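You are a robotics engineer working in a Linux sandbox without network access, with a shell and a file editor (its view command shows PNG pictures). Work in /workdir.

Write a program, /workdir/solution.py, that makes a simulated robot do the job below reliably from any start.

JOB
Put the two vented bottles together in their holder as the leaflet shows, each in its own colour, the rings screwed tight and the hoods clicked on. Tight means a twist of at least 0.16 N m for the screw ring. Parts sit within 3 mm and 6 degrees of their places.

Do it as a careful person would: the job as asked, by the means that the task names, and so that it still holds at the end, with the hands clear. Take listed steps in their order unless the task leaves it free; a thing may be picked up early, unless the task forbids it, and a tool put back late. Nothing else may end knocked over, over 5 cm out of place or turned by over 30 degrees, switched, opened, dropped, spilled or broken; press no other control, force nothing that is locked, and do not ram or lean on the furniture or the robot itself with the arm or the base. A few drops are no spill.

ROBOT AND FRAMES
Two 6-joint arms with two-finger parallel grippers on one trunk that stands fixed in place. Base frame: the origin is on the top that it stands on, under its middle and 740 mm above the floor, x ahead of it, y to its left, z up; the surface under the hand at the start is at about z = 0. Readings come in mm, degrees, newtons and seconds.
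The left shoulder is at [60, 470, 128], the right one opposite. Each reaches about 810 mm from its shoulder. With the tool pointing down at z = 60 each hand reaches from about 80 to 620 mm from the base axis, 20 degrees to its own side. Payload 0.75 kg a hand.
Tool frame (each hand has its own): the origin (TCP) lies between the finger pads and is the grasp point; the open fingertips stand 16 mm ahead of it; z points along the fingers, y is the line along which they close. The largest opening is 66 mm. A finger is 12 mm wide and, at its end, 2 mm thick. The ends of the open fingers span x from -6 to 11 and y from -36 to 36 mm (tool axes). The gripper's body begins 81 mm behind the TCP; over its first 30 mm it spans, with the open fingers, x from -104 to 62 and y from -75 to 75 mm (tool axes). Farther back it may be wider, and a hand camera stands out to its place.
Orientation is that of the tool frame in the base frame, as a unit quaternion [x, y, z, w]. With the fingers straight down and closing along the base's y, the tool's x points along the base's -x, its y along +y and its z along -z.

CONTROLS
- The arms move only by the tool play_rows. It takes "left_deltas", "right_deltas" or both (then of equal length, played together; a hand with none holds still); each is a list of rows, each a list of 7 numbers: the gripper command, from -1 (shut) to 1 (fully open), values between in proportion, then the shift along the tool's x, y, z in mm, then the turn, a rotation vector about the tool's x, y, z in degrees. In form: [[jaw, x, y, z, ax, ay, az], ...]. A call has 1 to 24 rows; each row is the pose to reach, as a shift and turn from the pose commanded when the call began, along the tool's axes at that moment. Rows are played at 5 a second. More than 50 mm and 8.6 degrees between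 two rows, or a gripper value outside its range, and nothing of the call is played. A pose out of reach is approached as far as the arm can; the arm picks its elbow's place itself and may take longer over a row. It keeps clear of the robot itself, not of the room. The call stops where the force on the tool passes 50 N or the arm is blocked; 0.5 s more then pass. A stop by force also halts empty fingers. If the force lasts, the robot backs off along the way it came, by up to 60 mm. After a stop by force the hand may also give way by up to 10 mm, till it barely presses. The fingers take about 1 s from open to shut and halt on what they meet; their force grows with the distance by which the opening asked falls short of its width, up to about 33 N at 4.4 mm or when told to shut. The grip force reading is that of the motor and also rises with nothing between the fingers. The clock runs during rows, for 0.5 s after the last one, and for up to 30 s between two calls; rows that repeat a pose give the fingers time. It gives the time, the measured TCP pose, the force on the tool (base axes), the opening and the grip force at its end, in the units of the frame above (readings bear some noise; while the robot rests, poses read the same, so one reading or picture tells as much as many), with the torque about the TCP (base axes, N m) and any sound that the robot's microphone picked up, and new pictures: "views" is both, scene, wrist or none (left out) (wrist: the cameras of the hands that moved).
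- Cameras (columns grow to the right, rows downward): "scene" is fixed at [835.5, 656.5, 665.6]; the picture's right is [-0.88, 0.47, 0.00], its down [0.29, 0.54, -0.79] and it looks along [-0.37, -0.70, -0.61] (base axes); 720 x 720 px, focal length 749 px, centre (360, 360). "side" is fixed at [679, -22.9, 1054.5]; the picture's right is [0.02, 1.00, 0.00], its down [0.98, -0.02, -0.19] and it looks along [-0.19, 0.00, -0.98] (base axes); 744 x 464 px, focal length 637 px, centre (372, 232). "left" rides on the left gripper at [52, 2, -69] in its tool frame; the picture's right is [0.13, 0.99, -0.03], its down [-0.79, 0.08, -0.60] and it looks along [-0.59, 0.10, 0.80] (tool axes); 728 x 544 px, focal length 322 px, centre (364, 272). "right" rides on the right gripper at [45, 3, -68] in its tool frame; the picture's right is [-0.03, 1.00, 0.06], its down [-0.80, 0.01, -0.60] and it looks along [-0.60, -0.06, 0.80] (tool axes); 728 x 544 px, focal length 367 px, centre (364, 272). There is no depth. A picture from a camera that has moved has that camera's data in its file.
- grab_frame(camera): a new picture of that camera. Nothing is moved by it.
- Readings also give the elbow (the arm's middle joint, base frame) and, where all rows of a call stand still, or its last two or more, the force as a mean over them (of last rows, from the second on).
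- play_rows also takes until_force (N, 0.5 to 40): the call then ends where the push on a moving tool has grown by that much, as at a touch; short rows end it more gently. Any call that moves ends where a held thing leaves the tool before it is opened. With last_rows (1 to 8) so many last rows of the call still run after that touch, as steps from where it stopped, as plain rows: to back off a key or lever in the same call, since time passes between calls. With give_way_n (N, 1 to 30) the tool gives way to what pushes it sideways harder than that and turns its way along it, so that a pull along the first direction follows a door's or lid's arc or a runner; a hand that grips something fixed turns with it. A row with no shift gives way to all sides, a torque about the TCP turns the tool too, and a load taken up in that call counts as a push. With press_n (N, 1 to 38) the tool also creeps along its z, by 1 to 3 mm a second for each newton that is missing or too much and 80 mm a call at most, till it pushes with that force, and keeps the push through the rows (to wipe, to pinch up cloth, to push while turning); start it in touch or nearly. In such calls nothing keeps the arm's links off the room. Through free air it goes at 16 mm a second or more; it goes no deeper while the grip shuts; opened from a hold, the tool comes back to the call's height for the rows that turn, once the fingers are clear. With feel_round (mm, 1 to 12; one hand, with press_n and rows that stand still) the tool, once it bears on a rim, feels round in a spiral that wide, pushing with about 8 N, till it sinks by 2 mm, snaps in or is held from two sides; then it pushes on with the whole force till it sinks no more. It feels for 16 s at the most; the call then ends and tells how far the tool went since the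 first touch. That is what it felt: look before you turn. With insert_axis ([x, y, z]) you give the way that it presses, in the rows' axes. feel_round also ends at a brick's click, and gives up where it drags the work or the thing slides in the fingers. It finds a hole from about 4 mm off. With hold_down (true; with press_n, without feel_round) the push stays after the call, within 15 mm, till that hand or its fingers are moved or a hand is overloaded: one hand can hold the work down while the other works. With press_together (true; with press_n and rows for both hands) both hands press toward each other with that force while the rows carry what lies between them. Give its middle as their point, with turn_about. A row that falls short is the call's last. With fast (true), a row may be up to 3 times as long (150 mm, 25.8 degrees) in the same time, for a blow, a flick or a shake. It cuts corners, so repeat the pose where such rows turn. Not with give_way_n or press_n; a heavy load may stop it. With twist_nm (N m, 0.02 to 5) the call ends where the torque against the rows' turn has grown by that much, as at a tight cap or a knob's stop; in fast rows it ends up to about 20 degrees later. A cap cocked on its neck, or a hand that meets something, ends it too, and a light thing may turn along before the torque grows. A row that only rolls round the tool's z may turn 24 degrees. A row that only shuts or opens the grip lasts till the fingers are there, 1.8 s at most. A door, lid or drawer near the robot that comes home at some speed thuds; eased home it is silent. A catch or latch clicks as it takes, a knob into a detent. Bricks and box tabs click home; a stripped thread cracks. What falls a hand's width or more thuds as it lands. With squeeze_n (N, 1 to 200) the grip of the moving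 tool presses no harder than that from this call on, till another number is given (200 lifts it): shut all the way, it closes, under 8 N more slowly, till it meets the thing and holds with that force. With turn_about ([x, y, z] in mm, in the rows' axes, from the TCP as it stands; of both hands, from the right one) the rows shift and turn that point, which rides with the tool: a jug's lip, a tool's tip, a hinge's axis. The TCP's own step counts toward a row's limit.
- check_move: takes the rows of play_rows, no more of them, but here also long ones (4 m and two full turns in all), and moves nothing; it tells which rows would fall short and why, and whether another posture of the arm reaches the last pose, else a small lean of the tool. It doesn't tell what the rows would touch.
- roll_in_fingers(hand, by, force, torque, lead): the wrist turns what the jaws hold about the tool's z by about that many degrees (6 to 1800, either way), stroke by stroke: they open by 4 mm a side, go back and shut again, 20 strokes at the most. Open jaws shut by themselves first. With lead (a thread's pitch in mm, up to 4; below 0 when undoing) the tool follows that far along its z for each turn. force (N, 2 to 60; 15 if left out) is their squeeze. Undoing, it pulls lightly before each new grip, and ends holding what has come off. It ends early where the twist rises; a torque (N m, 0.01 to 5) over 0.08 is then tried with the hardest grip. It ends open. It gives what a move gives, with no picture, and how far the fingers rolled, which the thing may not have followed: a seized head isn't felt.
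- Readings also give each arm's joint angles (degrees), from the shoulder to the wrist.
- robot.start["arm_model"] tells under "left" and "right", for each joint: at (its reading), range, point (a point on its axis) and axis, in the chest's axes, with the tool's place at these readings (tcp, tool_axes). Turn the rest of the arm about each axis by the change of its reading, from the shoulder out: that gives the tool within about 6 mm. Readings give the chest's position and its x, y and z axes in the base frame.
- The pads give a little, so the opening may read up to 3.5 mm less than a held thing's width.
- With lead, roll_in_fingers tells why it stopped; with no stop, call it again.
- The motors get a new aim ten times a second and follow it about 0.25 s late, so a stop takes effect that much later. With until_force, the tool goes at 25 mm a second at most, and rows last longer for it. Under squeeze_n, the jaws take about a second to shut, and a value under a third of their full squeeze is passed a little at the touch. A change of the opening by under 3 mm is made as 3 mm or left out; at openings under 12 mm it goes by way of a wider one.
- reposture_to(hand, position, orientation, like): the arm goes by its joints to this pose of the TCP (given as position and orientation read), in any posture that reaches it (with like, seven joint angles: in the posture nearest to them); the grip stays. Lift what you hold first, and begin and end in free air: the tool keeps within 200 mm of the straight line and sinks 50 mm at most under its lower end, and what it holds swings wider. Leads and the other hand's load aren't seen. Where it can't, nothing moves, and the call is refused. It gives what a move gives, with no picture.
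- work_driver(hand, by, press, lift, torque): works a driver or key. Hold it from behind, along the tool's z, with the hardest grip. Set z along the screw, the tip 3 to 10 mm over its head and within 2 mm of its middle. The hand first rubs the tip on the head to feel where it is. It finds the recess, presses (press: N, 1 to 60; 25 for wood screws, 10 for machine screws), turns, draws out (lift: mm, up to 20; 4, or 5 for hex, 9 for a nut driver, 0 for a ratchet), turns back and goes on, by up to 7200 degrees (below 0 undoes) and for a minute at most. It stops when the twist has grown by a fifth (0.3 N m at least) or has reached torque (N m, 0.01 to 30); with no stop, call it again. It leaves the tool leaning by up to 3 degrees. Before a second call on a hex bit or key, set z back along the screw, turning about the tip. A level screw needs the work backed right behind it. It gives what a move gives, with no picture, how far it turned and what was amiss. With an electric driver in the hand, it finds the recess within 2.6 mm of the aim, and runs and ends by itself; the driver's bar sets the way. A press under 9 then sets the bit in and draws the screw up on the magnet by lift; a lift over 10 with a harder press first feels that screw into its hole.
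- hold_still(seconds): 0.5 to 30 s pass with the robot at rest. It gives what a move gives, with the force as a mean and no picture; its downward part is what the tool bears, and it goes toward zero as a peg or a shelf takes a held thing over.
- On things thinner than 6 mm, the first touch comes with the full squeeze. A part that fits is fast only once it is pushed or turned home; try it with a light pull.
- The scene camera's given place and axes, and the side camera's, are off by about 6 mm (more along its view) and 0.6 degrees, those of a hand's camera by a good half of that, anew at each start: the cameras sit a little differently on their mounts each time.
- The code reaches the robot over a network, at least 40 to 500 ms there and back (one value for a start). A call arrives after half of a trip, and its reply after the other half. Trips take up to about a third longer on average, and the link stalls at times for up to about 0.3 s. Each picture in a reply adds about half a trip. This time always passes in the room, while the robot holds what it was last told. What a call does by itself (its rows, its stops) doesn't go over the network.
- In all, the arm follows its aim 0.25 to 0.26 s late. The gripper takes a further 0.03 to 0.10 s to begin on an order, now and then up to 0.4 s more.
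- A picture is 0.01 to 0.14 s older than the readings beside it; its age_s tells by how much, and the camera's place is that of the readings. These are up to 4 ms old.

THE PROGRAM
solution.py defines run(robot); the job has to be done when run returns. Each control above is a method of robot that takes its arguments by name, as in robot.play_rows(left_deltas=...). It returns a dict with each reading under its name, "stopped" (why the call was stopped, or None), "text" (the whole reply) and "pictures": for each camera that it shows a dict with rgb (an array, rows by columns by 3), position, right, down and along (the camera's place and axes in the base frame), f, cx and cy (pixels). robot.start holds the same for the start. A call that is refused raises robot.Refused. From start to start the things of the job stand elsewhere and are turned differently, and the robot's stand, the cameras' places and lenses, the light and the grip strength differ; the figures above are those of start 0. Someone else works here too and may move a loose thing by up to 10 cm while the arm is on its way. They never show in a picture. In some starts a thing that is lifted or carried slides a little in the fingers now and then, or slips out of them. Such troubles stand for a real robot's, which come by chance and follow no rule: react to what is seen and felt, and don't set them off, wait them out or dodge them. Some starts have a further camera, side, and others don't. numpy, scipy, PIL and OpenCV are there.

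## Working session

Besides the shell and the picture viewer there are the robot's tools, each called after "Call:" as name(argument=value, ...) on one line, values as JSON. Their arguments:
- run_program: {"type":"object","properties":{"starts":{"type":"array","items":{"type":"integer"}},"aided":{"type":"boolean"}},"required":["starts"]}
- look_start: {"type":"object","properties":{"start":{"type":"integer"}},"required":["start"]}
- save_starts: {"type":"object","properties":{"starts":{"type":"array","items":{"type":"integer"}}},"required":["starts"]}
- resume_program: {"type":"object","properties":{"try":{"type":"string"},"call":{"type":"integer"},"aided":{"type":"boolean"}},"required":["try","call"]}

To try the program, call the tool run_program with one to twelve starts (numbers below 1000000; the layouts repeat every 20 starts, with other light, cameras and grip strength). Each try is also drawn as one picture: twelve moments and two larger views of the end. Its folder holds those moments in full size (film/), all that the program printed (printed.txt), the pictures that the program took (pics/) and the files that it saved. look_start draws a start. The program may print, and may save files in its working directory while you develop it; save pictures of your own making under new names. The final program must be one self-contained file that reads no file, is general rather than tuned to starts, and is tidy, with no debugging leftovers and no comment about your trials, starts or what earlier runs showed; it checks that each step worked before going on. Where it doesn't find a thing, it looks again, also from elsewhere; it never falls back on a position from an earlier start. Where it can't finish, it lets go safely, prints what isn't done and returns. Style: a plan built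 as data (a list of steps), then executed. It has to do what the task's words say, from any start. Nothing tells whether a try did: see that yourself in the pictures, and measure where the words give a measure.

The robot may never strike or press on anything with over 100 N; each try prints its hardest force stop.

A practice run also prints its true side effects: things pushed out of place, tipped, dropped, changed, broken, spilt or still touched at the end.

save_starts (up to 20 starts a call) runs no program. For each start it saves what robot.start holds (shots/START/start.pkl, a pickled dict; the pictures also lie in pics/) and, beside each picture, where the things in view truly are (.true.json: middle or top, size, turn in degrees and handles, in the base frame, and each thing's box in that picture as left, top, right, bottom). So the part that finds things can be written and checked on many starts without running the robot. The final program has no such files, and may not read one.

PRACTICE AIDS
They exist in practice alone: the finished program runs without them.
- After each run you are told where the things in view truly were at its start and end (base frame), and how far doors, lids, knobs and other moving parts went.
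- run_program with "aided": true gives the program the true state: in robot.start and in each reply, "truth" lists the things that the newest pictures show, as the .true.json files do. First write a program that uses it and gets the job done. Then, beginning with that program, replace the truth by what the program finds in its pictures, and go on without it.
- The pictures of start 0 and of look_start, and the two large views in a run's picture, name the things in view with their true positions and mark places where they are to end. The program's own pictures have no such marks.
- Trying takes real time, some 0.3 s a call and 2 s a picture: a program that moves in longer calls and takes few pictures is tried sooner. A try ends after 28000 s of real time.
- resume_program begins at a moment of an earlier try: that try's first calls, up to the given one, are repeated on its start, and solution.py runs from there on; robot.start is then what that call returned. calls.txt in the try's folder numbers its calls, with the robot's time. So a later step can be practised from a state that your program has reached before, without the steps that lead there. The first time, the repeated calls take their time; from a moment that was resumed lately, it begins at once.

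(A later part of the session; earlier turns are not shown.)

```bash
cd /workdir && cat src/60_world* src/70_planner*
```

```text
# ---------------------------------------------------------------- finding and following things

COLOURS = ("teal", "orange")
WIDE, NARROW = (20, 14, 9, 6, 4, 3), (5, 4, 3, 3)  # how many pixels off each round of a fit looks for edges


class World:
    """The arms and the things, as far as the pictures have told about them."""

    SCALE_SPREAD = (0.04,)

    def __init__(self, robot):
        self.belief = Belief()
        self.left, self.right = self.arms = [Arm(robot, side, self.belief) for side in ("left", "right")]
        self.table, self.scale_block = Table(self.belief), self.belief.add(self.SCALE_SPREAD)
        self.holder, self.leaflet = Thing(self, HOLDER, "pale"), Thing(self, LEAFLET, "pale")
        self.trays = [Thing(self, TRAY, "pale") for _ in COLOURS]
        self.parts = [Thing(self, shape, tint or colour) for colour in COLOURS for shape, tint
                      in ((BOTTLE, None), (VENT, "blue"), (TEAT, "latex"), (RING, None), (HOOD, None))]
        self.things = [*self.trays, self.holder, self.leaflet, *self.parts]
        self.random = np.random.default_rng(0)

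    @property
    def scale(self):
        return 0.98 + self.belief.value[self.scale_block[0]]

    @property
    def in_sight(self):
        return [thing for thing in self.things if thing.known and not thing.covered]

    def other(self, arm):
        return self.right if arm.side == "left" else self.left

    def floor(self, points):
        """The height above the table of what lies under points: a tray, its rim or the holder's plate."""
        heights = np.zeros(len(points))
        for thing in (*self.trays, self.holder):
            if thing.parent:
                local = apply(inv(thing.pose), points)[:, :2] / self.scale
                radius = norm(np.maximum(abs(local) - thing.shape.pieces[0].stretch, 0), axis=1)
                heights += (np.where(radius < 3, PLATE, 0) if thing is self.holder
                            else np.select([radius < 10, radius < 15], [TRAY_FLOOR, TRAY_RIM]))
        return heights * self.scale

    def lay(self, thing, at):
        """Notes that a thing rests on the table near a pose: upright, if it is on level ground."""
        middle = shift(thing.shape.middle * thing.scale)
        level = levelled(at @ middle) @ inv(middle)
        floor = self.floor(thing.points(level)[:len(CIRCLE)]) * thing.shape.round
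        level[2, 3] = self.table.height + floor[0]
        if not thing.shape.round:
            thing.attach(self.table, level, (30, 30, 0.1, 0.03, 0.03, 10))
        elif tilt(at) < 12 and np.ptp(floor) < 0.5 and abs(level[2, 3] - at[2, 3]) < 7:
            thing.attach(self.table, level, (30, 30, 0.5, 0.3, 0.3, 0.3))
        else:
            thing.attach(self.table, at, (30, 30, 5, 8, 8, 8))

    def fit(self, views, things, reaches, fingers=False):
        """Moves the unknowns until the outlines of things lie on the edges in the views."""
        for reach in reaches:
            rows, evidence = [np.zeros((0, len(self.belief.value) + 1))], dict.fromkeys(things, Evidence())
            for view in views:
                view.aim()
                poses = {thing: thing.pose for thing in self.in_sight}
                silhouettes = [s for thing, at in poses.items() for s in view.silhouettes(thing, at)]
                free, camera = view.free(), view.arm.camera_twists()
                if fingers:
                    rows.append(self.equations(view, view.fingertips(), view.arm.twists() - camera, reach)[0])
                for thing in things:
                    for outline, count in view.outlines(thing, poses[thing], silhouettes).values():
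                        outline = outline.only(view.shows(view.project(outline.points)[0], free))
                        if len(outline.points) < 8:
                            continue
                        origin = poses[thing][:3, 3] if thing.shape.scales else None
                        equations, support = self.equations(view, outline, thing.twists() - camera, reach, origin)
                        rows.append(equations)
                        if outline.tint == thing.tint and norm(outline.points - view.camera[:3, 3], axis=1).mean() < SIGHT:
                            shown = len(outline.points) / count
                            evidence[thing] += Evidence(shown, shown * support)
            rows = np.concatenate(rows)
            information = rows[:, :-1].T @ rows[:, :-1]
            self.belief.improve(information, rows[:, :-1].T @ rows[:, -1])
        for view in views:
            view.aim()
        return information, evidence

    def equations(self, view, outline, twists, reach, origin=None):
        """Weighted rows (slopes, then miss) for an outline, and the share of it that has an edge."""
        wrenches = view.wrenches(outline)
        doubt = np.sqrt(((wrenches @ (twists @ self.belief.covariance @ twists.T)) * wrenches).sum(1).max())
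        reach = int(min(reach, 4 + 3 * doubt))
        miss, quality = view.measure(outline, reach)
        noise = np.hypot(max(0.7, reach / 4), 0.4 * norm(wrenches[:, :3], axis=1))
        support = np.mean(quality * ramp(abs(miss) / noise, 2.2, 1.2))
        weight = quality / (1 + (miss / noise / 1.5) ** 2) ** 2 * ramp(support, 0.1, 0.4)
        weight *= {"clear": 0.15, "pale": 0.5}.get(outline.tint, 1.0)
        slopes = wrenches @ twists
        if origin is not None:
            slopes[:, self.scale_block[0]] = (wrenches[:, :3] * (outline.points - origin)).sum(1) / self.scale
        return np.c_[slopes, miss] * (np.sqrt(weight) / noise)[:, None], support

    def sight_in(self, views):
        """Tries out places of one hand's camera until the fingers are where its views show them."""
        shifts, merit = grid(*[np.arange(-12, 13)] * 3), 0
        for view in views:
            outline = view.fingertips()
            pixels, _ = view.project(outline.points - (shifts @ view.arm.pose[:3, :3].T)[:, None])
            inside, outside = (view.tinted(pixels + off * outline.normals, "dark") for off in (-4, 4))
            merit += (inside - outside).sum(1)
        self.belief.value[views[0].arm.block[12:15]] += shifts[np.argmax(merit)]
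        self.belief.accept(self.fit(views, [], NARROW, fingers=True)[0])

    def register(self, view):
        """Tries out values of the unknowns until the known things are roughly where a view shows them."""
        view.aim()
        silhouettes = [s for thing in self.in_sight for s in view.silhouettes(thing, thing.pose)]
        free, camera = view.free(), view.arm.camera_twists()
        lines = [(outline.only(slice(None, None, 3)), thing.twists() - camera) for thing in self.in_sight
                 for outline, _ in view.outlines(thing, thing.pose, silhouettes).values()
                 if outline.tint == thing.tint and len(outline.points) > 8]
        best = np.zeros(len(self.belief.value))
        for spread in (1.3, 0.7, 0.35, 0.15) if lines else ():
            trials = self.random.multivariate_normal(best, self.belief.covariance * spread ** 2, 1500, check_valid="ignore")
            merit = 0
            for outline, twists in lines:
                moves = trials @ twists.T
                found, shown = view.match(outline, apply(pose(rot(np.degrees(moves[:, 3:])), moves[:, :3]), outline.points), 6, free)
                merit += (found - 0.2 * shown) * len(outline.points)
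            best = trials[np.argsort(-merit)[:3]].mean(0)
        self.belief.value = self.belief.value + best

    def balance(self, views):
        """Learns each camera's white from the holder and the leaflet."""
        whites = {arm.side: [np.ones((1, 3))] for arm in self.arms}
        for view in views:
            white = [s for thing in (self.holder, self.leaflet) if thing.seen for s in view.silhouettes(thing, thing.pose)]
            usable = ~view.free(white) & view.free() & (view.tints["pale"] > 128) & (view.raw.max(2) < 250)
            whites[view.arm.side].append(view.raw[usable] + 1.0)
        for arm in self.arms:
            arm.white[:] = np.median(unit(np.concatenate(whites[arm.side])), 0) * 3 ** 0.5
        for view in views:
            view.develop()

    def candidates(self, views, thing, rests):
        """The poses on the table at which a thing's outline fits the views best."""
        shape = thing.shape
        slack, step = (2, 3.0) if shape.round else (6, 8.0)
        offsets = grid(*[np.arange(-10, 10) * step] * 2, [0])
        cells = grid(np.arange(90, 800, 20 * step), np.arange(-800, 801, 20 * step), [self.table.height])
        cells[:, 2] += self.floor(cells).clip(0, TRAY_FLOOR) * shape.round
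        frees = [view.free([s for other in self.in_sight for s in view.silhouettes(other, other.pose)
                            if not s.backdrop or other is self.leaflet or not shape.round]) for view in views]
        worth = [view.busy(cells + shape.middle, shape.extent + 14 * step, thing.tint, slack, free)
                 for view, free in zip(views, frees)]
        found = []
        for (cell, *worthy), attitude in itertools.product(zip(cells, *worth), shape.attitudes(rests, thing.scale)):
            at = shift(cell) @ attitude
            tally = np.zeros((2, len(offsets)))
            for view, free in itertools.compress(zip(views, frees), worthy):
                outline, count = view.outlines(thing, at, view.silhouettes(thing, at)).get(thing.tint, (None, 0))
                if count > 8:
                    outline = outline.only(slice(None, None, max(1, count // 40)))
                    tally += view.match(outline, outline.points + offsets[:, None], slack, free)
            merit = tally[0] / (tally[1] + 0.25 * len(views) ** 0.5)
            found.append((merit.max(), at, offsets[merit.argmax()]))
        kept = []
        for merit, at, offset in sorted(found, key=lambda entry: -entry[0]):
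            if merit < 0.15 or len(kept) == 4:
                break
            if all(norm(thing.points(at) + offset - thing.points(rival), axis=1).mean() > 20 for rival in kept):
                kept.append(shift(offset) @ at)
        return kept

    def trial(self, views, thing, at):
        """Fits a thing near a pose. Tells how well, and where from the first camera, but notes nothing."""
        saved, state, shape = copy.deepcopy(vars(self.belief)), dict(vars(thing)), thing.shape
        lean = 0.1 if not shape.round else 3 if tilt(at) < 1 else 8
        thing.attach(self.table, at, (15, 15, 3 if shape.round else 0.1, lean, lean, 10))
        evidence = self.fit(views, [thing], NARROW if shape.round else WIDE[1:])[1][thing]
        filling = np.concatenate([[1], *(view.filling(thing) for view in views)]).mean()
        merit = evidence.support * ramp(evidence.shown / len(views) ** 0.5, 0.2, 0.55) * ramp(filling, 0.2, 0.7)
        seen_as = inv(views[0].arm.camera) @ thing.pose
        vars(self.belief).update(saved)
        vars(thing).update(state)
        for view in views:
            view.aim()
        return merit, seen_as

    def search(self, views, things, least, toppled=False):
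        """Looks for those of these things that are lost; also for toppled ones, if asked."""
        finds, kinds = [], {(thing.tint, thing.shape.name): thing for thing in things if not thing.seen}
        for kind, thing in sorted(kinds.items()):
            poses = self.candidates(views, thing, thing.shape.rests if toppled else (0,))
            finds += [(*self.trial(views, thing, at), kind) for at in poses + ([thing.pose] if thing.parent else [])]
        for merit, seen_as, kind in sorted(finds, key=lambda entry: -entry[0]):
            at = views[0].camera @ seen_as
            lost = [thing for thing in things
                    if not thing.seen and (thing.tint, thing.shape.name) == kind and self.possible(thing, at)]
            if merit > least and lost:
                self.lay(lost[0], at)
                self.belief.accept(self.fit(views, lost[:1], NARROW if lost[0].shape.round else WIDE)[0])

    def possible(self, thing, at):
        """Whether a pose is not taken by something else; a tray also has to stand before its arm."""
        middle = apply(at, thing.shape.middle * thing.scale)
        if thing in self.trays and norm(middle[:2] - (480, 310 * self.arms[self.trays.index(thing)].sign)) > 210:
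            return False
        return all(norm((other.middle - middle)[:2]) > (25 if thing.shape.round else 120) for other in self.in_sight
                   if other.shape.round == thing.shape.round and (other.parent is self.table or other.shape is thing.shape))

    def look(self, *arms):
        """Takes a picture with each arm, and brings the model up to date. Returns the views."""
        views = [View(arm, self.other(arm)) for arm in arms]
        self.update(views, WIDE)
        return views

    def update(self, views, reaches, fingers=False):
        """Fits the known things to views. Loose ones that should show there but do not are lost."""
        information, evidence = self.fit(views, self.in_sight, reaches, fingers)
        self.belief.accept(information)
        for thing in self.things:
            thing.evidence = evidence.get(thing, Evidence())
            if thing.evidence.lacking and thing.parent is self.table:
                thing.seen = False

    def calibrate(self, views):
        """Learns the arms' errors from how the trays and the holder show in the first views."""
        for arm in self.arms:
            self.sight_in([view for view in views if view.arm.side == arm.side])
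        waiting = list(views)
        for least, view in itertools.product((0.72, 0.58), views):
            if view in waiting:
                self.register(view)
                information, evidence = self.fit([view], self.in_sight, WIDE)
                evidence = sum(evidence.values(), Evidence())
                if evidence.shown > 0.5 and evidence.support > 0.55:
                    self.belief.accept(information)
                    waiting.remove(view)
                else:
                    self.belief.value = self.belief.mean.copy()
            view.aim()
            self.search([view], [self.trays[view.arm.side == "right"]], least)
            self.search([view], [self.holder], 0.88)
        self.adjust(views)
        for thing in self.in_sight:
            thing.seen = thing.evidence.support > 0.55
        self.search(views, [self.holder], 0.7)
        self.search(views, [*self.trays, self.leaflet], 0.45)
        self.balance(views)

    def adjust(self, views):
        """Fits everything anew to all these views together."""
        for view in views:
            self.belief.forget(view.arm.wobble, Arm.WOBBLE)
        for arm in self.arms:
            self.belief.forget(arm.block, Arm.SPREAD)
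        self.belief.forget(self.table.block, Table.SPREAD)
        self.belief.forget(self.scale_block, self.SCALE_SPREAD)
        for thing in self.in_sight:
            self.lay(thing, thing.pose)
        self.update(views, (8, *NARROW), fingers=True)

    def discover(self, views):
        """Finds the parts in the first views."""
        self.search(views, self.parts, 0.62)
        self.search(views, self.parts, 0.55, toppled=True)
        self.adjust(views)

    def read_leaflet(self, views):
        """The colours of the left and the right bottle in the leaflet's picture from above, if it shows."""
        panel = grid(np.arange(108, 208), np.arange(-150, -50), [0])
        points = apply(self.leaflet.pose @ LEAFLET_FACE, panel)
        votes = np.zeros((len(COLOURS), len(panel)))
        for view in views:
            pixels, depth = view.project(points)
            shown = view.shows(pixels, view.free()) & (depth > 50)
            votes += [(view.tinted(pixels, colour) > 0.6) * shown for colour in COLOURS]
        if votes.sum(1).min() > 50:
            return [COLOURS[i] for i in np.argsort(-votes @ points[:, 1] / votes.sum(1))]


# ---------------------------------------------------------------- moving about

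STANDOFF = 65.0  # how far back along the fingers an approach begins
# Where the left hand looks round from: x, y, z, heading, lean and roll. The right one mirrors them.
LOOKOUTS = ((350, 310, 290, 0, -10, 0), (400, 290, 260, 0, 0, 40), (440, 200, 260, 0, 0, 85),
            (520, 170, 250, -33, 25, 102), (600, 300, 250, -17, 35, 148), (500, 400, 220, 90, 15, 205),
            (400, 330, 250, 0, 0, 85))


def lookout(arm, index):
    x, y, z, toward, lean, roll = LOOKOUTS[index]
    return arm.chain.solve(pointing((x, y * arm.sign, z), toward * arm.sign, lean, roll * arm.sign))


def approach(tools, grip):
    """The tool poses and openings on the way to a grip."""
    return [(tools @ shift(-Z * back), grip.opening) for back in (0, STANDOFF / 2, STANDOFF)]


def cheapest(costs, what):
    if not np.isfinite(np.min(costs)):
        raise Trouble(f"no posture to {what}")
    return np.unravel_index(np.argmin(costs), np.shape(costs))


class Planner:
    """Chooses postures and ways that keep the arms clear of everything that is known."""

    DRIFT = (0.03, 0.03, 0.04, 0.08, 0.08, 0.08, 0.3, 0.3, 0.3)  # what a journey adds to an arm's errors

    def __init__(self, world):
        self.world = world

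    def clearances(self, arm, angles, opening, ignore=()):
        """For each obstacle and each posture, how near the arm and its load come."""
        world, other = self.world, self.world.other(arm)
        centres, radii = arm.body(angles, opening)
        if arm.held and arm.held not in ignore:
            load = arm.held.points(arm.tool_at(angles) @ arm.held.local)[:, ::5]
            centres, radii = np.concatenate([centres, load], 1), np.pad(radii, (0, load.shape[1]))
        ground = np.where(radii > 0, 1, 3)  # the fingers may come nearer to what things stand on
        rooms = [(centres[..., 2] - world.table.height - radii) * ground]
        rooms += [(thing.distance(centres) - radii) * (ground if thing.shape in (TRAY, HOLDER) else 1)
                  for thing in world.things if thing.known and thing not in (arm.held, *ignore)]
        if other not in ignore:
            balls, sizes = other.body(other.angles, OPEN)
            apart, nearest = cKDTree(balls).query(centres)
            rooms.append(apart - sizes[nearest] - radii - 15)
        return np.min(rooms, -1)

    def awkwardness(self, arm, stops, ignore=()):
        """How awkward it is to pass some (tool poses, opening) in turn; infinite where it can't be done."""
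        angles = np.array([arm.angles_for(tools) for tools, _ in stops])
        able = arm.allows(angles, 5).all(0) & (np.ptp(angles, axis=0).max(-1) < 50)
        cost = np.full(able.shape, np.inf)
        if able.any():
            angles = angles[:, able]
            room = np.min([self.clearances(arm, a, stop[1], ignore) for a, stop in zip(angles, stops)], 0)
            play = np.minimum(angles - arm.low, arm.high - angles).min(0)
            cost[able] = (np.where(room > 3, 150 / room.clip(3, 30) - 5, np.inf).sum(0) + (100 / play).sum(1)
                          + 0.3 * (180 - tilt(stops[0][0][able])) + 0.02 * abs(angles[0, :, 3::2]).sum(1))
        return cost

    def handling(self, arm, tools, grip, lift, ignore):
        """How awkward it is to take or leave something at these tool poses."""
        held = [(shift(Z * height) @ tools, grip.width * self.world.scale) for height in (0, lift)]
        return self.awkwardness(arm, approach(tools, grip) + held, ignore)

    def sliding(self, arm, grasps, grip, goal):
        """How awkward it is to slide the holder to a pose, with the tool at these poses on it."""
        world = self.world
        ignore, load = [*world.arms, world.holder], [part for part in world.parts if part.parent is not world.table]
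        return (self.awkwardness(arm, approach(world.holder.pose @ grasps, grip), ignore)
                + self.awkwardness(arm, approach(goal @ grasps, grip), ignore + load))

    def travel(self, arm, goal):
        """Goes to a posture: straight up as little as it takes, across by the joints and straight down."""
        ways = []
        for heights in sorted(itertools.product((0, 50, 110, 180), repeat=2), key=sum):
            up, down = (arm.rise(angles, height) for angles, height in zip((arm.angles, goal), heights))
            path = np.r_[up, arm.route(up[-1], down[-1]), down[-2::-1]]
            room = self.clearances(arm, path, arm.reading("width")).min(0)
            gone = np.r_[0, np.cumsum(norm(np.diff(arm.tool_at(path)[:, :3, 3], axis=0), axis=1))]
            need = np.minimum(room[0] + 0.15 * (gone - 30).clip(0), room[-1] + 0.15 * (gone[-1] - gone - 30).clip(0))
            if room.min() > min(room[0], room[-1], 6) - 2 and smooth(path):
                ways.append(((np.minimum(need, 25) - room).max(), path[1:]))
                if ways[-1][0] < 2:
                    break
        if not ways:
            raise Trouble(f"no clear way for the {arm.side} arm")
        arm.follow(min(ways, key=lambda way: way[0])[1])
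        self.world.belief.loosen(arm.block[:9], self.DRIFT)

    def park(self, arm):
        """Takes an arm to where it is out of the way and sees the holder."""
        if abs(arm.angles - lookout(arm, -1)).max() > 3:
            self.travel(arm, lookout(arm, -1))
        if not arm.aim_known:
            arm.jump(lookout(arm, -1))

    def circle(self, arm, point, rolls=(-110, 0, 110)):
        """Looks down at a point from several sides. Returns the views."""
        self.park(self.world.other(arm))
        aside, lean, roll = grid((-40, 0, 40), (0, 15, 30, 45, 60), np.arange(-160, 161, 20)).T
        tools = pointing(point, bearing(point - arm.chain.shoulder) + aside, lean, roll + aside) @ shift((30, 0, -230))
        cost, views = self.awkwardness(arm, [(tools, OPEN)]), []
        for wanted in rolls if np.isfinite(cost.min()) else ():
            self.travel(arm, arm.angles_for(tools[np.argmin(cost + 0.3 * abs(roll - wanted))]))
            views += self.world.look(arm)
        return views
```

```bash
cd /workdir && cat src/80_job* src/90_plan*
```

```text
# ---------------------------------------------------------------- the job

PINCH = np.array([PAD, 0, 10])  # the point between the pads with which things are taken
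ROUND = spin(Z, np.arange(0, 360, 15))


@dataclass
class Grip:
    """How a thing is held: the height of the pads on it, its width there, and the fingers' settings."""

    height: float
    width: float
    opening: float
    squeeze: float
    most_lean: float = 180

    def tools(self, scale):
        """The tool poses in the thing's frame, one for each lean from its axis."""
        leans = np.arange(-self.most_lean, self.most_lean + 1, 10)
        return shift(Z * self.height * scale) @ spin(Y, leans) @ DOWN @ shift(-PINCH)


@dataclass
class Seat:
    """Where a part goes, and how it gets there."""

    height: float  # of its foot over the bottle's
    entry: float  # how far above its place it has to be lined up
    clear: float  # how far above its place it can move sideways
    lip: float = 0  # the height on it of the edge that has to fit


GRIPS = {BOTTLE: Grip(64, 53, OPEN, 20), VENT: Grip(83, 23, 54, 15, 80), TEAT: Grip(12, 29, 58, 8, 80),
         RING: Grip(10.5, 52, OPEN, 25), HOOD: Grip(11.5, 49, OPEN, 15), HOLDER: Grip(22, 4, 22, 25, 30)}
STEM = Grip(48, 7.4, 30, 15)
SEATS = {BOTTLE: Seat(0, 31, 44), VENT: Seat(27.5, 12, 84, 66.5), TEAT: Seat(101.5, 18, 30),
         RING: Seat(96.5, 14, 57), HOOD: Seat(107, 13, 47)}
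THREAD = 5.5  # how far the ring goes down as it is screwed on
TIGHT = 0.16  # N m


class Stack:
    """One well of the holder, with the arm on its side and the parts that go there."""

    def __init__(self, world, arm, colour):
        self.world, self.arm, self.tight, self.clicked = world, arm, False, False
        self.parts = {shape: max((part for part in world.parts if part.shape is shape),
                                 key=lambda part: (part.tint == colour, arm.sign * part.middle[1]))
                      for shape in SEATS}

    @property
    def well(self):
        return np.array([self.arm.sign * WELL_OFFSET, 0, WELL_FLOOR]) * self.world.scale

    @property
    def seated(self):
        return [part for shape, part in self.parts.items() if self.has(shape)]

    def base(self, shape):
        return self.world.holder if shape is BOTTLE else self.parts[BOTTLE]

    def seat(self, shape):
        height = SEATS[shape].height - THREAD * (shape is RING and self.tight)
        return self.base(shape).pose @ shift(self.well if shape is BOTTLE else Z * height * self.world.scale)

    def has(self, shape):
        return self.parts[shape].seen and self.parts[shape].parent is self.base(shape)

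    def fits(self, part):
        """Whether a part is in its place, give or take what the cameras can't tell."""
        miss, lip = inv(self.seat(part.shape)) @ part.pose, Z * SEATS[part.shape].lip * part.scale
        return norm(apply(miss, lip) - lip) < 4 and tilt(miss) < (12 if part.parent in self.world.arms else 7)


class Job:
    """The things that the robot can do to the bottles."""

    def __init__(self, robot):
        self.world = World(robot)
        self.planner = Planner(self.world)
        self.stacks, self.home, self.slides, self.inspected = {}, None, 0, False

    # ------------------------------------------------------------ looking

    def survey(self):
        """Looks round, finds all things and reads from the leaflet which colour goes where."""
        world, views = self.world, []
        for arm in world.arms:
            arm.jump(lookout(arm, 0))
        for arm, index in itertools.product(world.arms, range(len(LOOKOUTS))):
            arm.follow(arm.route(arm.angles, lookout(arm, index)))
            views.append(View(arm, world.other(arm)))
        world.calibrate(views)
        for arm, tray in zip(world.arms, world.trays):
            views += self.planner.circle(arm, tray.pose[:3, 3]) if tray.seen else []
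        world.discover(views)
        for thing in world.things:
            self.find(thing)
        colours = world.read_leaflet(views)
        if not colours:
            raise Trouble("the leaflet can't be read")
        self.stacks = {arm.side: Stack(world, arm, colour) for arm, colour in zip(world.arms, colours)}
        self.home = world.holder.pose

    def find(self, thing):
        """Looks for a lost thing: round where it was, and then all over the table."""
        world = self.world
        places = list(grid((330, 560), (-480, -240, 0, 240, 480), [0]))
        if thing.parent:
            last = thing.middle * (1, 1, 0)
            places = [last, *sorted(places, key=lambda place: norm(place - last))]
        for place in places:
            if thing.seen:
                return
            views = self.planner.circle(world.left if place[1] > 0 else world.right, place)
            for least, toppled in ((0.7, False), (0.55, True)) if views else ():
                world.search(views, [thing], least, toppled)
        if not thing.seen:
            raise Trouble(f"the {thing} is not to be found")

    def watch(self, thing, *arms):
        """Looks again, and makes sure that a thing is still about where it was."""
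        world, before = self.world, thing.middle
        thing.shake()
        world.search(world.look(*arms), [thing if thing.parent is world.table else world.holder], 0.7)
        if not thing.known or norm(thing.middle - before) > 6:
            raise Trouble(f"the {thing} has moved")

    def inspect(self):
        """Checks what shows of the finished bottles, with the hands away from them."""
        self.find(self.world.holder)
        for stack in self.stacks.values():
            self.withdraw()
            self.confirm(stack.parts[HOOD], stack)
        self.withdraw()
        self.inspected = True

    def confirm(self, part, stack):
        """Makes sure that a part sits in its place: from all sides, if the first look leaves doubt."""
        world = self.world
        part.shake()
        self.watch(world.holder, *world.arms)
        if part.evidence.support > 0.45 and stack.fits(part):
            return
        views = self.planner.circle(stack.arm, part.middle)
        part.attach(part.parent, stack.seat(part.shape), (4, 4, 4, 6, 6, 0.1))
        world.update(views, WIDE)
        if part.evidence.support < 0.35 or not stack.fits(part):
            world.lay(part, part.pose)
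            part.seen = part.evidence.support > 0.5
            raise Trouble(f"the {part} does not sit in its place")

    # ------------------------------------------------------------ taking and leaving

    def choose(self, part, grip, places, lift, ignore=()):
        """The arm and the tool pose with which a part is best taken to get to one of some places."""
        tools, ignore = grip.tools(part.scale)[:, None], [*self.world.arms, part, *ignore]
        grasps = part.pose @ ROUND @ tools
        costs = np.array([self.planner.handling(arm, grasps, grip, 20, ignore)
                          + self.planner.handling(arm, places @ tools, grip, lift, ignore).min(1, keepdims=True)
                          for arm in self.world.arms])
        side, *grasp = np.unravel_index(costs.argmin(), costs.shape)
        return (self.world.arms[side], grasps[tuple(grasp)]) if np.isfinite(costs.min()) else None

    def close_in(self, thing, grip, arm, tool):
        """Brings the fingers round a thing, guided by the camera, and shuts them."""
        local = inv(thing.pose) @ tool
        self.planner.park(self.world.other(arm))
        arm.open()
        self.planner.travel(arm, arm.nearest(tool @ shift(-Z * STANDOFF)))
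        self.watch(thing, arm)
        arm.move(thing.pose @ local @ shift(-Z * 24))
        self.watch(thing, arm)
        arm.open(grip.opening)
        arm.move(thing.pose @ local, pace=10)
        arm.settle(thing.pose @ local, PINCH)
        if abs(arm.shut(grip.squeeze) - grip.width * thing.scale) > 5:
            raise Trouble(f"the fingers missed the {thing}")

    def pick(self, part, grip, arm, tool):
        """Takes a part up. The pads centre it and square it up between them."""
        self.close_in(part, grip, arm, tool)
        held = shift(Z * grip.height * part.scale)
        (x, _, z), position = (inv(arm.pose) @ part.pose @ held)[:3, 2:].T
        local = shift(position * (1, 0, 1)) @ spin(Y, np.degrees(np.arctan2(x, z))) @ inv(held)
        part.attach(arm, arm.pose @ local, (1, 0.5, 1, 1, 2, 1))
        arm.held = part
        arm.move(shift(Z * 20) @ arm.pose, pace=10)

    def let_go(self, arm, opening):
        arm.held, back = None, arm.pose @ shift(-Z * STANDOFF)
        arm.relax()
        arm.open(opening)
        arm.move(arm.tool_at(arm.nearest(back)), pace=12)

    def spots(self, part, rest):
        """The poses in which a part can be left at a tilt, on the roomiest spot of each tray."""
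        others = cKDTree(np.concatenate([thing.points(thing.pose)[:, :2] for thing in self.world.in_sight
                                         if thing is not part]))
        floor = grid(np.arange(-80, 81, 10), np.arange(-45, 46, 10), [TRAY_FLOOR]) * part.scale
        spots = [points[others.query(points[:, :2])[0].argmax()]
                 for points in (apply(tray.pose, floor) for tray in self.world.trays)]
        return np.concatenate([shift(spot) @ ROUND @ part.shape.resting(rest, part.scale) @ spin(Z, turn)
                               for spot in spots for turn in (0, 180)])

    def set_down(self, arm, grip, rests):
        """Leaves the held part on a tray, at one of some tilts."""
        part = arm.held
        tools = np.concatenate([self.spots(part, rest) for rest in rests]) @ inv(part.local)
        tool = tools[cheapest(self.planner.handling(arm, tools, grip, 20, [part]), f"set the {part} down")]
        self.planner.travel(arm, arm.nearest(shift(Z * 20) @ tool))
        arm.move(tool, pace=5, free=False)
        self.world.lay(part, part.pose)
        self.let_go(arm, grip.opening)
        part.seen = False

    def turn_over(self, part):
        """Takes a part anyhow, and sets it down as nearly upright as the hand can."""
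        grip, rests = (STEM, (76,)) if part.shape is VENT else (GRIPS[part.shape], (0, 35, 90))
        for rest in rests:
            if choice := self.choose(part, grip, self.spots(part, rest), 20):
                self.pick(part, grip, *choice)
                return self.set_down(part.parent, grip, [rest])
        raise Trouble(f"no posture to take the {part}")

    # ------------------------------------------------------------ putting together

    def fit(self, side, shape):
        """Puts a part in its place, and checks that it sits there."""
        world, stack = self.world, self.stacks[side]
        part, grip, self.inspected = stack.parts[shape], GRIPS[shape], False
        self.find(world.holder)
        self.find(part)
        if part.parent not in world.arms:
            choice = self.choose(part, grip, stack.seat(shape) @ ROUND, SEATS[shape].clear, stack.seated)
            if not choice:
                return self.turn_over(part)
            self.pick(part, grip, *choice)
        arm = part.parent
        arm.heard, stack.tight = "", stack.tight and shape is HOOD
        self.put(arm, stack)
        if shape is HOOD:
            stack.clicked = self.click(arm)
        part.attach(stack.base(shape), part.pose, (2, 2, 2, 3, 3, 0.1))
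        self.let_go(arm, grip.opening)
        if shape in (TEAT, RING):
            stack.parts[VENT if shape is TEAT else TEAT].covered = True
        part.shake()
        world.look(*world.arms)
        self.confirm(part, stack)

    def put(self, arm, stack):
        """Carries the held part over its seat, lines it up by the cameras and lowers it in."""
        world, part = self.world, arm.held
        seat, lip = SEATS[part.shape], Z * SEATS[part.shape].lip * part.scale
        part.shake()
        world.look(arm)
        tools = stack.seat(part.shape) @ ROUND @ inv(part.local)
        costs = self.planner.handling(arm, tools, GRIPS[part.shape], seat.clear, [part, *stack.seated])
        turn = ROUND[cheapest(costs, f"seat the {part}")]

        def over(height):
            return stack.seat(part.shape) @ shift(Z * height * part.scale) @ turn @ inv(part.local)

        def look():
            for thing in (part, *stack.seated[-1:]):
                thing.shake()
            self.watch(world.holder, *world.arms)

        self.planner.travel(arm, arm.nearest(over(seat.clear)))
        for height in (seat.clear, seat.entry):
            arm.move(over(height), pace=12)
            look()
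            arm.settle(over(height), apply(part.local, lip))
        for height in (seat.entry - 15, -3, -7):
            if (inv(stack.seat(part.shape)) @ part.pose)[2, 3] > 1:
                arm.inch(over(height), apply(part.local, lip), free=False)
        look()
        if not stack.fits(part) and "snap" not in arm.heard:
            raise Trouble(f"the {part} does not go in")

    def click(self, arm):
        """Presses the held hood down, harder and harder. Tells whether it was heard to snap on."""
        at = arm.pose
        for force in (12, 20, 28, 36):
            if "snap" in arm.heard:
                break
            arm.shut(force + 3)
            arm.push(at, force)
        return "snap" in arm.heard

    def tighten(self, side):
        """Screws a ring down till the twist shows that it is tight.

        Pressed into its well, the bottle turns along only at a twist that grows with the pressure.
        """
        world, stack = self.world, self.stacks[side]
        arm, ring, grip = stack.arm, stack.parts[RING], GRIPS[RING]

        def grasp():
            centre = apply(ring.pose, Z * (grip.height * ring.scale + PINCH[2] - 1))
            return pointing(centre, bearing(centre - arm.chain.shoulder), 0, -160)

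        self.find(world.holder)
        self.close_in(ring, grip, arm, grasp())
        for stroke in range(5):
            at = arm.pose
            arm.shut(200)
            arm.push(at, 20)
            arm.roll(190 if stroke > 1 else 260)
            for force in (20, 31, 42) if stroke > 1 else (20,):
                arm.push(at, force)
                twist = np.mean([arm.roll(13) for _ in range(3)]) - arm.DRAG
                print("twist", stroke, force, twist)
                if twist > 1.4 * TIGHT:
                    break
            arm.relax()
            ring.attach(ring.parent, shift(Z * (arm.pose[2, 3] - at[2, 3])) @ ring.pose, (0.5, 0.5, 1.5, 1, 1, 0.1))
            stack.tight = twist > 1.1 * TIGHT
            if stack.tight:
                break
            arm.open()
            arm.roll(-160 - arm.angles[5])
            self.watch(ring, arm)
            arm.settle(grasp(), PINCH)
        self.let_go(arm, OPEN)
        ring.shake()
        world.look(*world.arms)
        self.confirm(ring, stack)

    # ------------------------------------------------------------ moving the holder

    def stretch(self, at):
        """How far the arms have to reach to their wells, with the holder at a pose."""
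        return np.max([norm((apply(at, stack.well) - stack.arm.chain.shoulder)[..., :2], axis=-1)
                       for stack in self.stacks.values()], 0)

    def within_reach(self):
        return (self.stretch(self.world.holder.pose) < 546 + 4 * min(self.slides, 3)
                or all(stack.tight for stack in self.stacks.values()))

    def at_home(self):
        off = gap(self.home, self.world.holder.pose)
        return norm(off[:2]) < 40 and abs(off[5]) < 22

    def berth(self):
        """The best place to work on the holder that it can be slid to."""
        world, now = self.world, self.world.holder.pose
        x, y, yaw = grid(np.arange(350, 460, 6), np.arange(-36, 37, 6), np.arange(74, 107, 4)).T
        ways = np.c_[x - now[0, 3], y - now[1, 3], np.zeros((len(x), 3)), yaw - bearing(now[:3, 0])]
        plate = grid(np.linspace(-105, 105, 13), np.linspace(-48, 48, 6), [PLATE]) * world.scale
        loose = [thing for thing in world.in_sight if thing.parent is world.table and thing is not world.holder]
        room = np.array([np.min([thing.distance(points).min(-1) for thing in loose], 0)
                         for share in np.linspace(0, 1, 7) for points in [apply(nudged(now, ways * share), plate)]])
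        cost = ((self.stretch(nudged(now, ways)) - 530).clip(0) + 0.15 * norm(ways * (1, 1, 0, 0, 0, 4), axis=1)
                + (20 - room[-1]).clip(0) + np.where(room.min(0) > np.minimum(room[0] - 1, 6), 0, np.inf))
        return nudged(now, ways[cheapest(cost, "slide the holder")])

    def slide(self, homeward):
        """Slides the holder by the wall of an empty well, or else walks it a step by a bottle."""
        world, holder = self.world, self.world.holder
        self.find(holder)
        goal, grip = self.home if homeward else self.berth(), GRIPS[HOLDER]
        holds = [shift(stack.well * X) @ ROUND @ shift(Y * WELL_WALL * world.scale * sign)
                 for stack in self.stacks.values() for sign in (-1, 1) if not stack.has(BOTTLE)]
        if not holds:
            wells = np.array([stack.well for stack in self.stacks.values()])
            ways = (apply(goal, wells) - apply(holder.pose, wells)) * (1, 1, 0)
            ahead, behind = np.argsort(norm(ways, axis=1))
            goal = shift(ways[behind] - unit(ways[behind]) * max(norm(ways[ahead]) - 40, 0)) @ holder.pose
            holds, grip = [shift(wells[behind]) @ ROUND], GRIPS[BOTTLE]
        grasps = (np.array(holds)[:, :, None] @ grip.tools(world.scale)).reshape(-1, 4, 4)
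        costs = [0.5 * norm(apply(grasps, PINCH)[:, :2], axis=1) + self.planner.sliding(arm, grasps, grip, goal)
                 for arm in world.arms]
        side, grasp = cheapest(costs, "slide the holder")
        arm, self.inspected = world.arms[side], False
        self.close_in(holder, grip, arm, holder.pose @ grasps[grasp])
        local = inv(holder.pose) @ arm.pose
        arm.move(shift(Z) @ goal @ local, pace=8, free=False)
        world.lay(holder, arm.pose @ inv(local))
        self.slides += 1
        self.let_go(arm, grip.opening)
        self.withdraw()
        holder.seen = False
        world.search(world.look(*world.arms), [holder], 0.75)
        self.find(holder)

    # ------------------------------------------------------------ getting clear

    def recover(self):
        """Brings both hands into free air after some trouble, and notes what they have lost."""
        for arm in self.world.arms:
            part = arm.held
            if part and arm.lost_hold():
                self.world.lay(part, part.pose)
                arm.held, part.seen = None, False
            arm.relax()
            if not arm.held:
                arm.open(min(arm.reading("width") + 18, OPEN))
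            if arm.pose[2, 3] < 190:
                arm.follow(arm.rise(arm.angles, 200 - arm.pose[2, 3]), free=False)
            if not arm.aim_known:
                arm.jump(arm.angles)

    def withdraw(self):
        """Leaves whatever is still held on a tray, and takes both hands out of the way."""
        for arm in self.world.arms:
            if arm.held:
                self.set_down(arm, GRIPS[arm.held.shape], (0, 35, 76, 90))
            self.planner.park(arm)
            arm.open()


# ---------------------------------------------------------------- the plan

@dataclass
class Step:
    """What is to be done, how it is done, and how to tell that it is."""

    text: str
    act: Callable
    done: Callable
    tries: int = 8


def plan(job):
    """The steps, in the leaflet's order."""

    def seated(side, shape):
        return job.stacks[side].has(shape) and (shape is not HOOD or job.stacks[side].clicked)

    def tight(side):
        return job.stacks[side].tight

    steps = [Step("find the parts and read the leaflet", job.survey, lambda: job.stacks, tries=2),
             Step("bring the holder within reach", partial(job.slide, homeward=False), job.within_reach)]
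    for shape, side in itertools.product(SEATS, ("right", "left")):
        steps.append(Step(f"fit the {side} {shape.name}", partial(job.fit, side, shape), partial(seated, side, shape)))
        if shape is RING:
            steps.append(Step(f"screw the {side} ring tight", partial(job.tighten, side), partial(tight, side)))
    return steps + [Step("slide the holder back", partial(job.slide, homeward=True), job.at_home),
                    Step("check the bottles with the hands clear", job.inspect, lambda: job.inspected)]


def attempt(robot, act):
    """Does something, and tells whether that went without trouble."""
    try:
        act()
    except (Trouble, robot.Refused) as trouble:
        print("Trouble:", trouble)
        return False
    return True


def execute(robot, job, steps):
    """Always goes on with the first step that isn't done, as long as it has tries left."""
    while (step := next((step for step in steps if not step.done()), None)) and step.tries:
        step.tries -= 1
        if not attempt(robot, step.act):
            any(attempt(robot, job.recover) for _ in range(3))
    if step:
        attempt(robot, job.withdraw)
        print("Not done:", "; ".join(step.text for step in steps if not (job.stacks and step.done())))
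    else:
        print("Both bottles are put together in the holder.")


def run(robot):
    job = Job(robot)
    execute(robot, job, plan(job))
```

```bash
cd /workdir && cat dev/harness.py dev/e9.py dev/common.py dev/load.py dev/crop.py dev/rel.py dev/ed.py; cat dev/brief.sh dev/seg.sh; ls runs | tail -30; df -h . | tail -1
```

```text
# ---- dev harness: logs, overlays, checkpoints
ST=int(re.search(r'start(\d+)',os.getcwd()).group(1)); LOGF=open('my.txt','w'); os.makedirs('dbg',exist_ok=True); RESUME=None; SPY=None
def say(*a): LOGF.write('%d '%SPY.n+' '.join(map(str,a))+'\n'); LOGF.flush()
print=say
class Spy:
    def __init__(s,robot): s.r=robot; s.start=robot.start; s.t0=time.time(); s.Refused=robot.Refused; s.n=0; s.T={}; s.t=0
    def __getattr__(s,name):
        def f(**k):
            s.n+=1; r=getattr(s.r,name)(**k); s.t=r.get('t',s.t)
            if name=='grab_frame': s.T[k['camera']]=r.get('truth',[])
            s.last=r.get('truth',[])
            ex=[l for l in r['text'].split('\n') if not l.startswith(('left_','right_','chest','t:','left joints','right joints','taken'))]
            if ex or r['stopped']: say('   #',name,ex,r['stopped'])
            return {k:v for k,v in r.items() if k!='truth'}
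        return f
def wrap(cls,name):
    def deco(f):
        old=getattr(cls,name); setattr(cls,name,lambda *a,**k:f(old,*a,**k))
    return deco
@wrap(World,'update')
def _(old,w,views,*a,**k):
    T=[t for c in {v.arm.side for v in views} for t in SPY.T[c]]; lean=[copy.copy(v) for v in views]; was=w.in_sight
    for v in lean: v.rgb=v.tints=v.fringes=None
    dump((w,lean,T),'dbg/look%04d.pkl'%SPY.n); old(w,views,*a,**k)
    ims=[overlay(w,v,1 if len(views)<3 else .5) for v in views]; cols=min(5,len(ims)); ims+=[ims[0]*0]*(-len(ims)%cols)
    cv2.imwrite('dbg/look%04d.jpg'%SPY.n,np.vstack([np.hstack(ims[i:i+cols]) for i in range(0,len(ims),cols)]))
    near=sorted((x for x in was if x.evidence.shown>.1 or x.parent in w.arms),key=lambda x:norm((x.middle-views[0].arm.pose[:3,3])[:2]))[:3 if len(views)<3 else 14]
    say('  look',views[0].arm.side[0],*['%s%s %.1f/%.2f [%s]'%('' if x.seen else 'LOST ',x.shape.name[:3],x.evidence.shown,x.evidence.support,v3(x.middle-t['centre'])+' t%.0f/%d'%(tilt(x.pose),t['tilt']) if t else '') for x in near for t in [true_of(T,x)]])
@wrap(World,'trial')
def _(old,w,views,x,at):
    m,sa=old(w,views,x,at)
    if m>.35: say('    trial',x,'%.2f'%m,(views[0].camera@sa)[:3,3].round(),'t%.0f'%tilt(views[0].camera@sa),len(views))
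    return m,sa
@wrap(Arm,'shut')
def _(old,a,*k):
    r=old(a,*k); say('  shut',a.side[0],r,'lean %.0f'%(180-tilt(a.pose)),a.angles.round().astype(int)); return r
@wrap(Arm,'settle')
def _(old,a,target,*k,**kw):
    n=SPY.n; g0=gap(target@shift(k[0]),a.pose@shift(k[0])); old(a,target,*k,**kw)
    say('  settle',SPY.n-n,v3(g0[:3]),'->',v3(gap(target@shift(k[0]),a.pose@shift(k[0]))[:5]))
PLAYS=[]
@wrap(Arm,'follow')
def _(old,a,path,free=True):
    q0,trim=a.angles,a.trim.copy(); old(a,path,free); PLAYS.append((SPY.n,a.side,free,q0,np.array(path),a.aim,a.angles,trim,str(a.held)))
@wrap(Stack,'fits')
def _(old,s,part):
    r=old(s,part); m=inv(s.seat(part.shape))@part.pose; lip=Z*SEATS[part.shape].lip*part.scale
    say('  fits' if r else '  MISFIT',part,v3(apply(m,lip)-lip),'t%.1f'%tilt(m),'%.1f/%.2f'%(part.evidence.shown,part.evidence.support)); return r
def run(robot):
    global SPY
    SPY=Spy(robot)
    try: experiment(SPY)
    except Exception: say(traceback.format_exc())
    pickle.dump(PLAYS,open('plays.pkl','wb'))
    import resource; say('END t=%.0f wall=%.0f cpu=%.0f mem=%d'%(SPY.t,time.time()-SPY.t0,time.process_time(),resource.getrusage(0).ru_maxrss/1024))
def load_job(robot):
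    if not RESUME: return Job(robot)
    job=undump('/workdir/runs/%s/dbg/job%04d.pkl'%RESUME,robot); robot.n=RESUME[1]; return job
def experiment(robot):
    job=load_job(robot); steps=plan(job)
    def logged(text,act):
        dump(job,'dbg/job%04d.pkl'%robot.n); say('==',text,'t=%.0f wall=%.0f'%(robot.t,time.time()-robot.t0))
        if time.time()-robot.t0>3300: raise SystemError('too long')
        act()
    for s in steps: s.act=partial(logged,s.text,s.act)
    execute(robot,job,steps)
import time,pickle,os,re,traceback,warnings,glob,sys
warnings.simplefilter('ignore',DeprecationWarning)
np.set_printoptions(precision=1,suppress=True,linewidth=220,floatmode='fixed')
NAME={'vented bottle':'bottle','vent tube':'vent','latex teat':'teat','screw ring':'ring','bottle hood':'hood','twin bottle holder':'holder','bottle parts tray':'tray','leaflet':'leaflet'}
class Pk(pickle.Pickler):
    def persistent_id(s,o):
        if type(o).__name__=='Spy': return 'robot'
        if isinstance(o,type) and globals().get(o.__name__) is o: return o.__name__
        if isinstance(o,Shape): return o.name.upper()
def dump(o,f):
    with open(f,'wb') as h: Pk(h).dump(o)
def undump(f,robot=None):
    u=pickle.Unpickler(open(f,'rb'))
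    class U(pickle.Unpickler):
        def persistent_load(s,p): return robot if p=='robot' else globals()[p]
    return U(open(f,'rb')).load()
def overlay(w,v,k=1,things=None):
    v.aim(); im=cv2.resize(np.ascontiguousarray(v.rgb.clip(0,255).astype(np.uint8)[...,::-1]),None,fx=k,fy=k,interpolation=cv2.INTER_CUBIC if k>1 else cv2.INTER_AREA)
    S=[s for t in w.in_sight for s in v.silhouettes(t,t.pose)]; free=v.free()
    cs,_=cv2.findContours(cv2.resize(free.astype(np.uint8),None,fx=k,fy=k),cv2.RETR_LIST,cv2.CHAIN_APPROX_SIMPLE); cv2.drawContours(im,cs,-1,(255,0,255),1)
    for o in [o for t in things or w.in_sight for o,_ in v.outlines(t,t.pose,S).values()]+[v.fingertips()]:
        if len(o.points)<2: continue
        m,q=v.measure(o,3)
        for p,a,b in zip(v.project(o.points)[0],m,q):
            if v.shows(p,free) or o.tint=="dark": cv2.circle(im,((p+.5)*k-.5).round().astype(int).tolist(),0 if k<.7 else 1,(0,255,0) if abs(a)<1.5 and b>.5 else (0,0,255),-1)
    return im
def v3(v): return ','.join('%.1f'%x for x in v)
def true_of(T,x):
    c=[t for t in T if NAME.get(t['name'])==x.shape.name]
    return min(c,key=lambda t:norm(t['centre']-x.middle)) if c else None
import glob,os
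os.environ['OPENBLAS_NUM_THREADS']='1'
for f in sorted(glob.glob('/workdir/src/*.py'))+['/workdir/dev/common.py']: exec(compile(open(f).read(),f,'exec'))
def sheet(ims,cols,name='v/a.png'):
    ims=list(ims); ims+=[ims[0]*0]*(-len(ims)%cols); cv2.imwrite('/workdir/'+name,np.vstack([np.hstack(ims[i:i+cols]) for i in range(0,len(ims),cols)]))
def moment(run,call):
    "world before the look that ended at this call, its views, and the truth"
    w,views,T=undump(glob.glob(f'/workdir/runs/{run}/dbg/look{call:04d}.pkl')[0])
    for v in views: v.develop()
    return w,views,T
"crop.py RUN shape cols call[ab].. : zoom on the part nearest the low hand, after the look's fit"
from load import *
run,name,cols=sys.argv[1],sys.argv[2],int(sys.argv[3]); ims=[]
for c in sys.argv[4:]:
    if ':' in c: run,c=c.split(':')
    w,views,T=moment(run,int(c.rstrip('ab'))); w.update(views,WIDE); arm=min(w.arms,key=lambda a:a.pose[2,3])
    x=min((p for p in w.things if p.shape.name==name),key=lambda p:norm(p.middle-arm.pose[:3,3]))
    for v in views[:1] if c[-1]=='a' else views[1:2] if c[-1]=='b' else views:
        P=v.project(x.points(x.pose))[0].clip(0,v.size); m=(P.min(0)+P.max(0))/2; h=max(np.ptp(P,axis=0).max()*.72,25); k=min(190/h,6)
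        im=overlay(w,v,k); im=cv2.getRectSubPix(im,(380,380),tuple((m+.5)*k)); cv2.putText(im,c+v.arm.side[0],(4,16),0,.55,(0,255,255),2); ims.append(im)
sheet(ims,cols)
"rel.py RUN a b shape: per look, believed (before look) and true pose of a part relative to its bottle"
from load import *
run,a,b,name=sys.argv[1],int(sys.argv[2]),int(sys.argv[3]),sys.argv[4]
for f in sorted(glob.glob(f'/workdir/runs/{run}/dbg/look*.pkl')):
    n=int(f[-8:-4])
    if not a<=n<=b: continue
    w,views,T=undump(f); B=[t for t in T if NAME.get(t['name'])=='bottle']; P=[t for t in T if NAME.get(t['name'])==name]
    arm=min(w.arms,key=lambda a:a.pose[2,3])
    if not B or not P: continue
    p=min(P,key=lambda t:norm(t['centre']-arm.pose[:3,3])); bt=min(B,key=lambda t:norm(np.subtract(t['centre'],p['centre'])))
    d=np.subtract(p['centre'],bt['centre']); sh=globals()[name.upper()]
    if norm(d[:2])<40: print(n,arm.side[0],'true off',v3(d[:2]),'foot %.1f'%((d[2])/w.scale+49.5-sh.height/2),'tilt',p['tilt'],bt['tilt'],'w',arm.reading('width'),'lean %.0f'%(180-tilt(arm.pose)),'pinch %.1f'%((apply(arm.pose,PINCH)[2]-w.table.height)/w.scale-8),'F',arm.reading('wrist_force'))
import re
def sub(f,a,b,n=1):
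    p=f'/workdir/src/{f}.py' if '/' not in f else f; s=open(p).read(); assert s.count(a)>=1,(f,a); assert n!=1 or s.count(a)==1,(f,a,'many'); open(p,'w').write(s.replace(a,b))
def func(f,name,new):
    "replace a whole def (method or function) by new text"
    p=f'/workdir/src/{f}.py' if '/' not in f else f; s=open(p).read(); ms=list(re.finditer(r'^( *)def %s\(.*?(?=\n\n+(?: {0,4}(?:def |class |@|# ---)|[A-Z_]+.* = )|\n*\Z)'%name,s,re.S|re.M)); assert len(ms)==1,(f,name,len(ms)); m=ms[0]
    open(p,'w').write(s[:m.start()]+new.strip('\n')+s[m.end():] if new.strip() else s[:m.start()].rstrip('\n')+s[m.end():])
#!/bin/bash
# brief.sh RUN : one line per step that was repeated / trouble
for d in /workdir/runs/$1_start*; do echo "--- $(basename $d)"; grep -v '  look\|trial\|settle\|  shut\|  fits\| twist\|heard: snap' $d/my.txt | cut -c1-${2:-150} | awk '/ == /{k=$0; sub(/^[0-9]+ == /,"",k); sub(/ t=.*/,"",k); if(k==last&&k!~/back/)print; last=k; next}{print}'; done
#!/bin/bash
awk -v a=$2 -v b=$3 '$1>=a&&$1<=b' /workdir/runs/$1/my.txt | cut -c1-${4:-150}
004_start7
005_start0
006_start0
007_start0
008_start0
009_start5
011_start1
011_start10
011_start11
011_start13
011_start14
011_start17
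011_start18
011_start19
011_start5
011_start7
012_start0
012_start19
012_start3
013_start0
013_start3
014_start3
015_start3
016_start3
017_start15
017_start19
017_start2
017_start3
017_start4
017_start7
/dev/vda        252G  6.6G   75G   9% /
```

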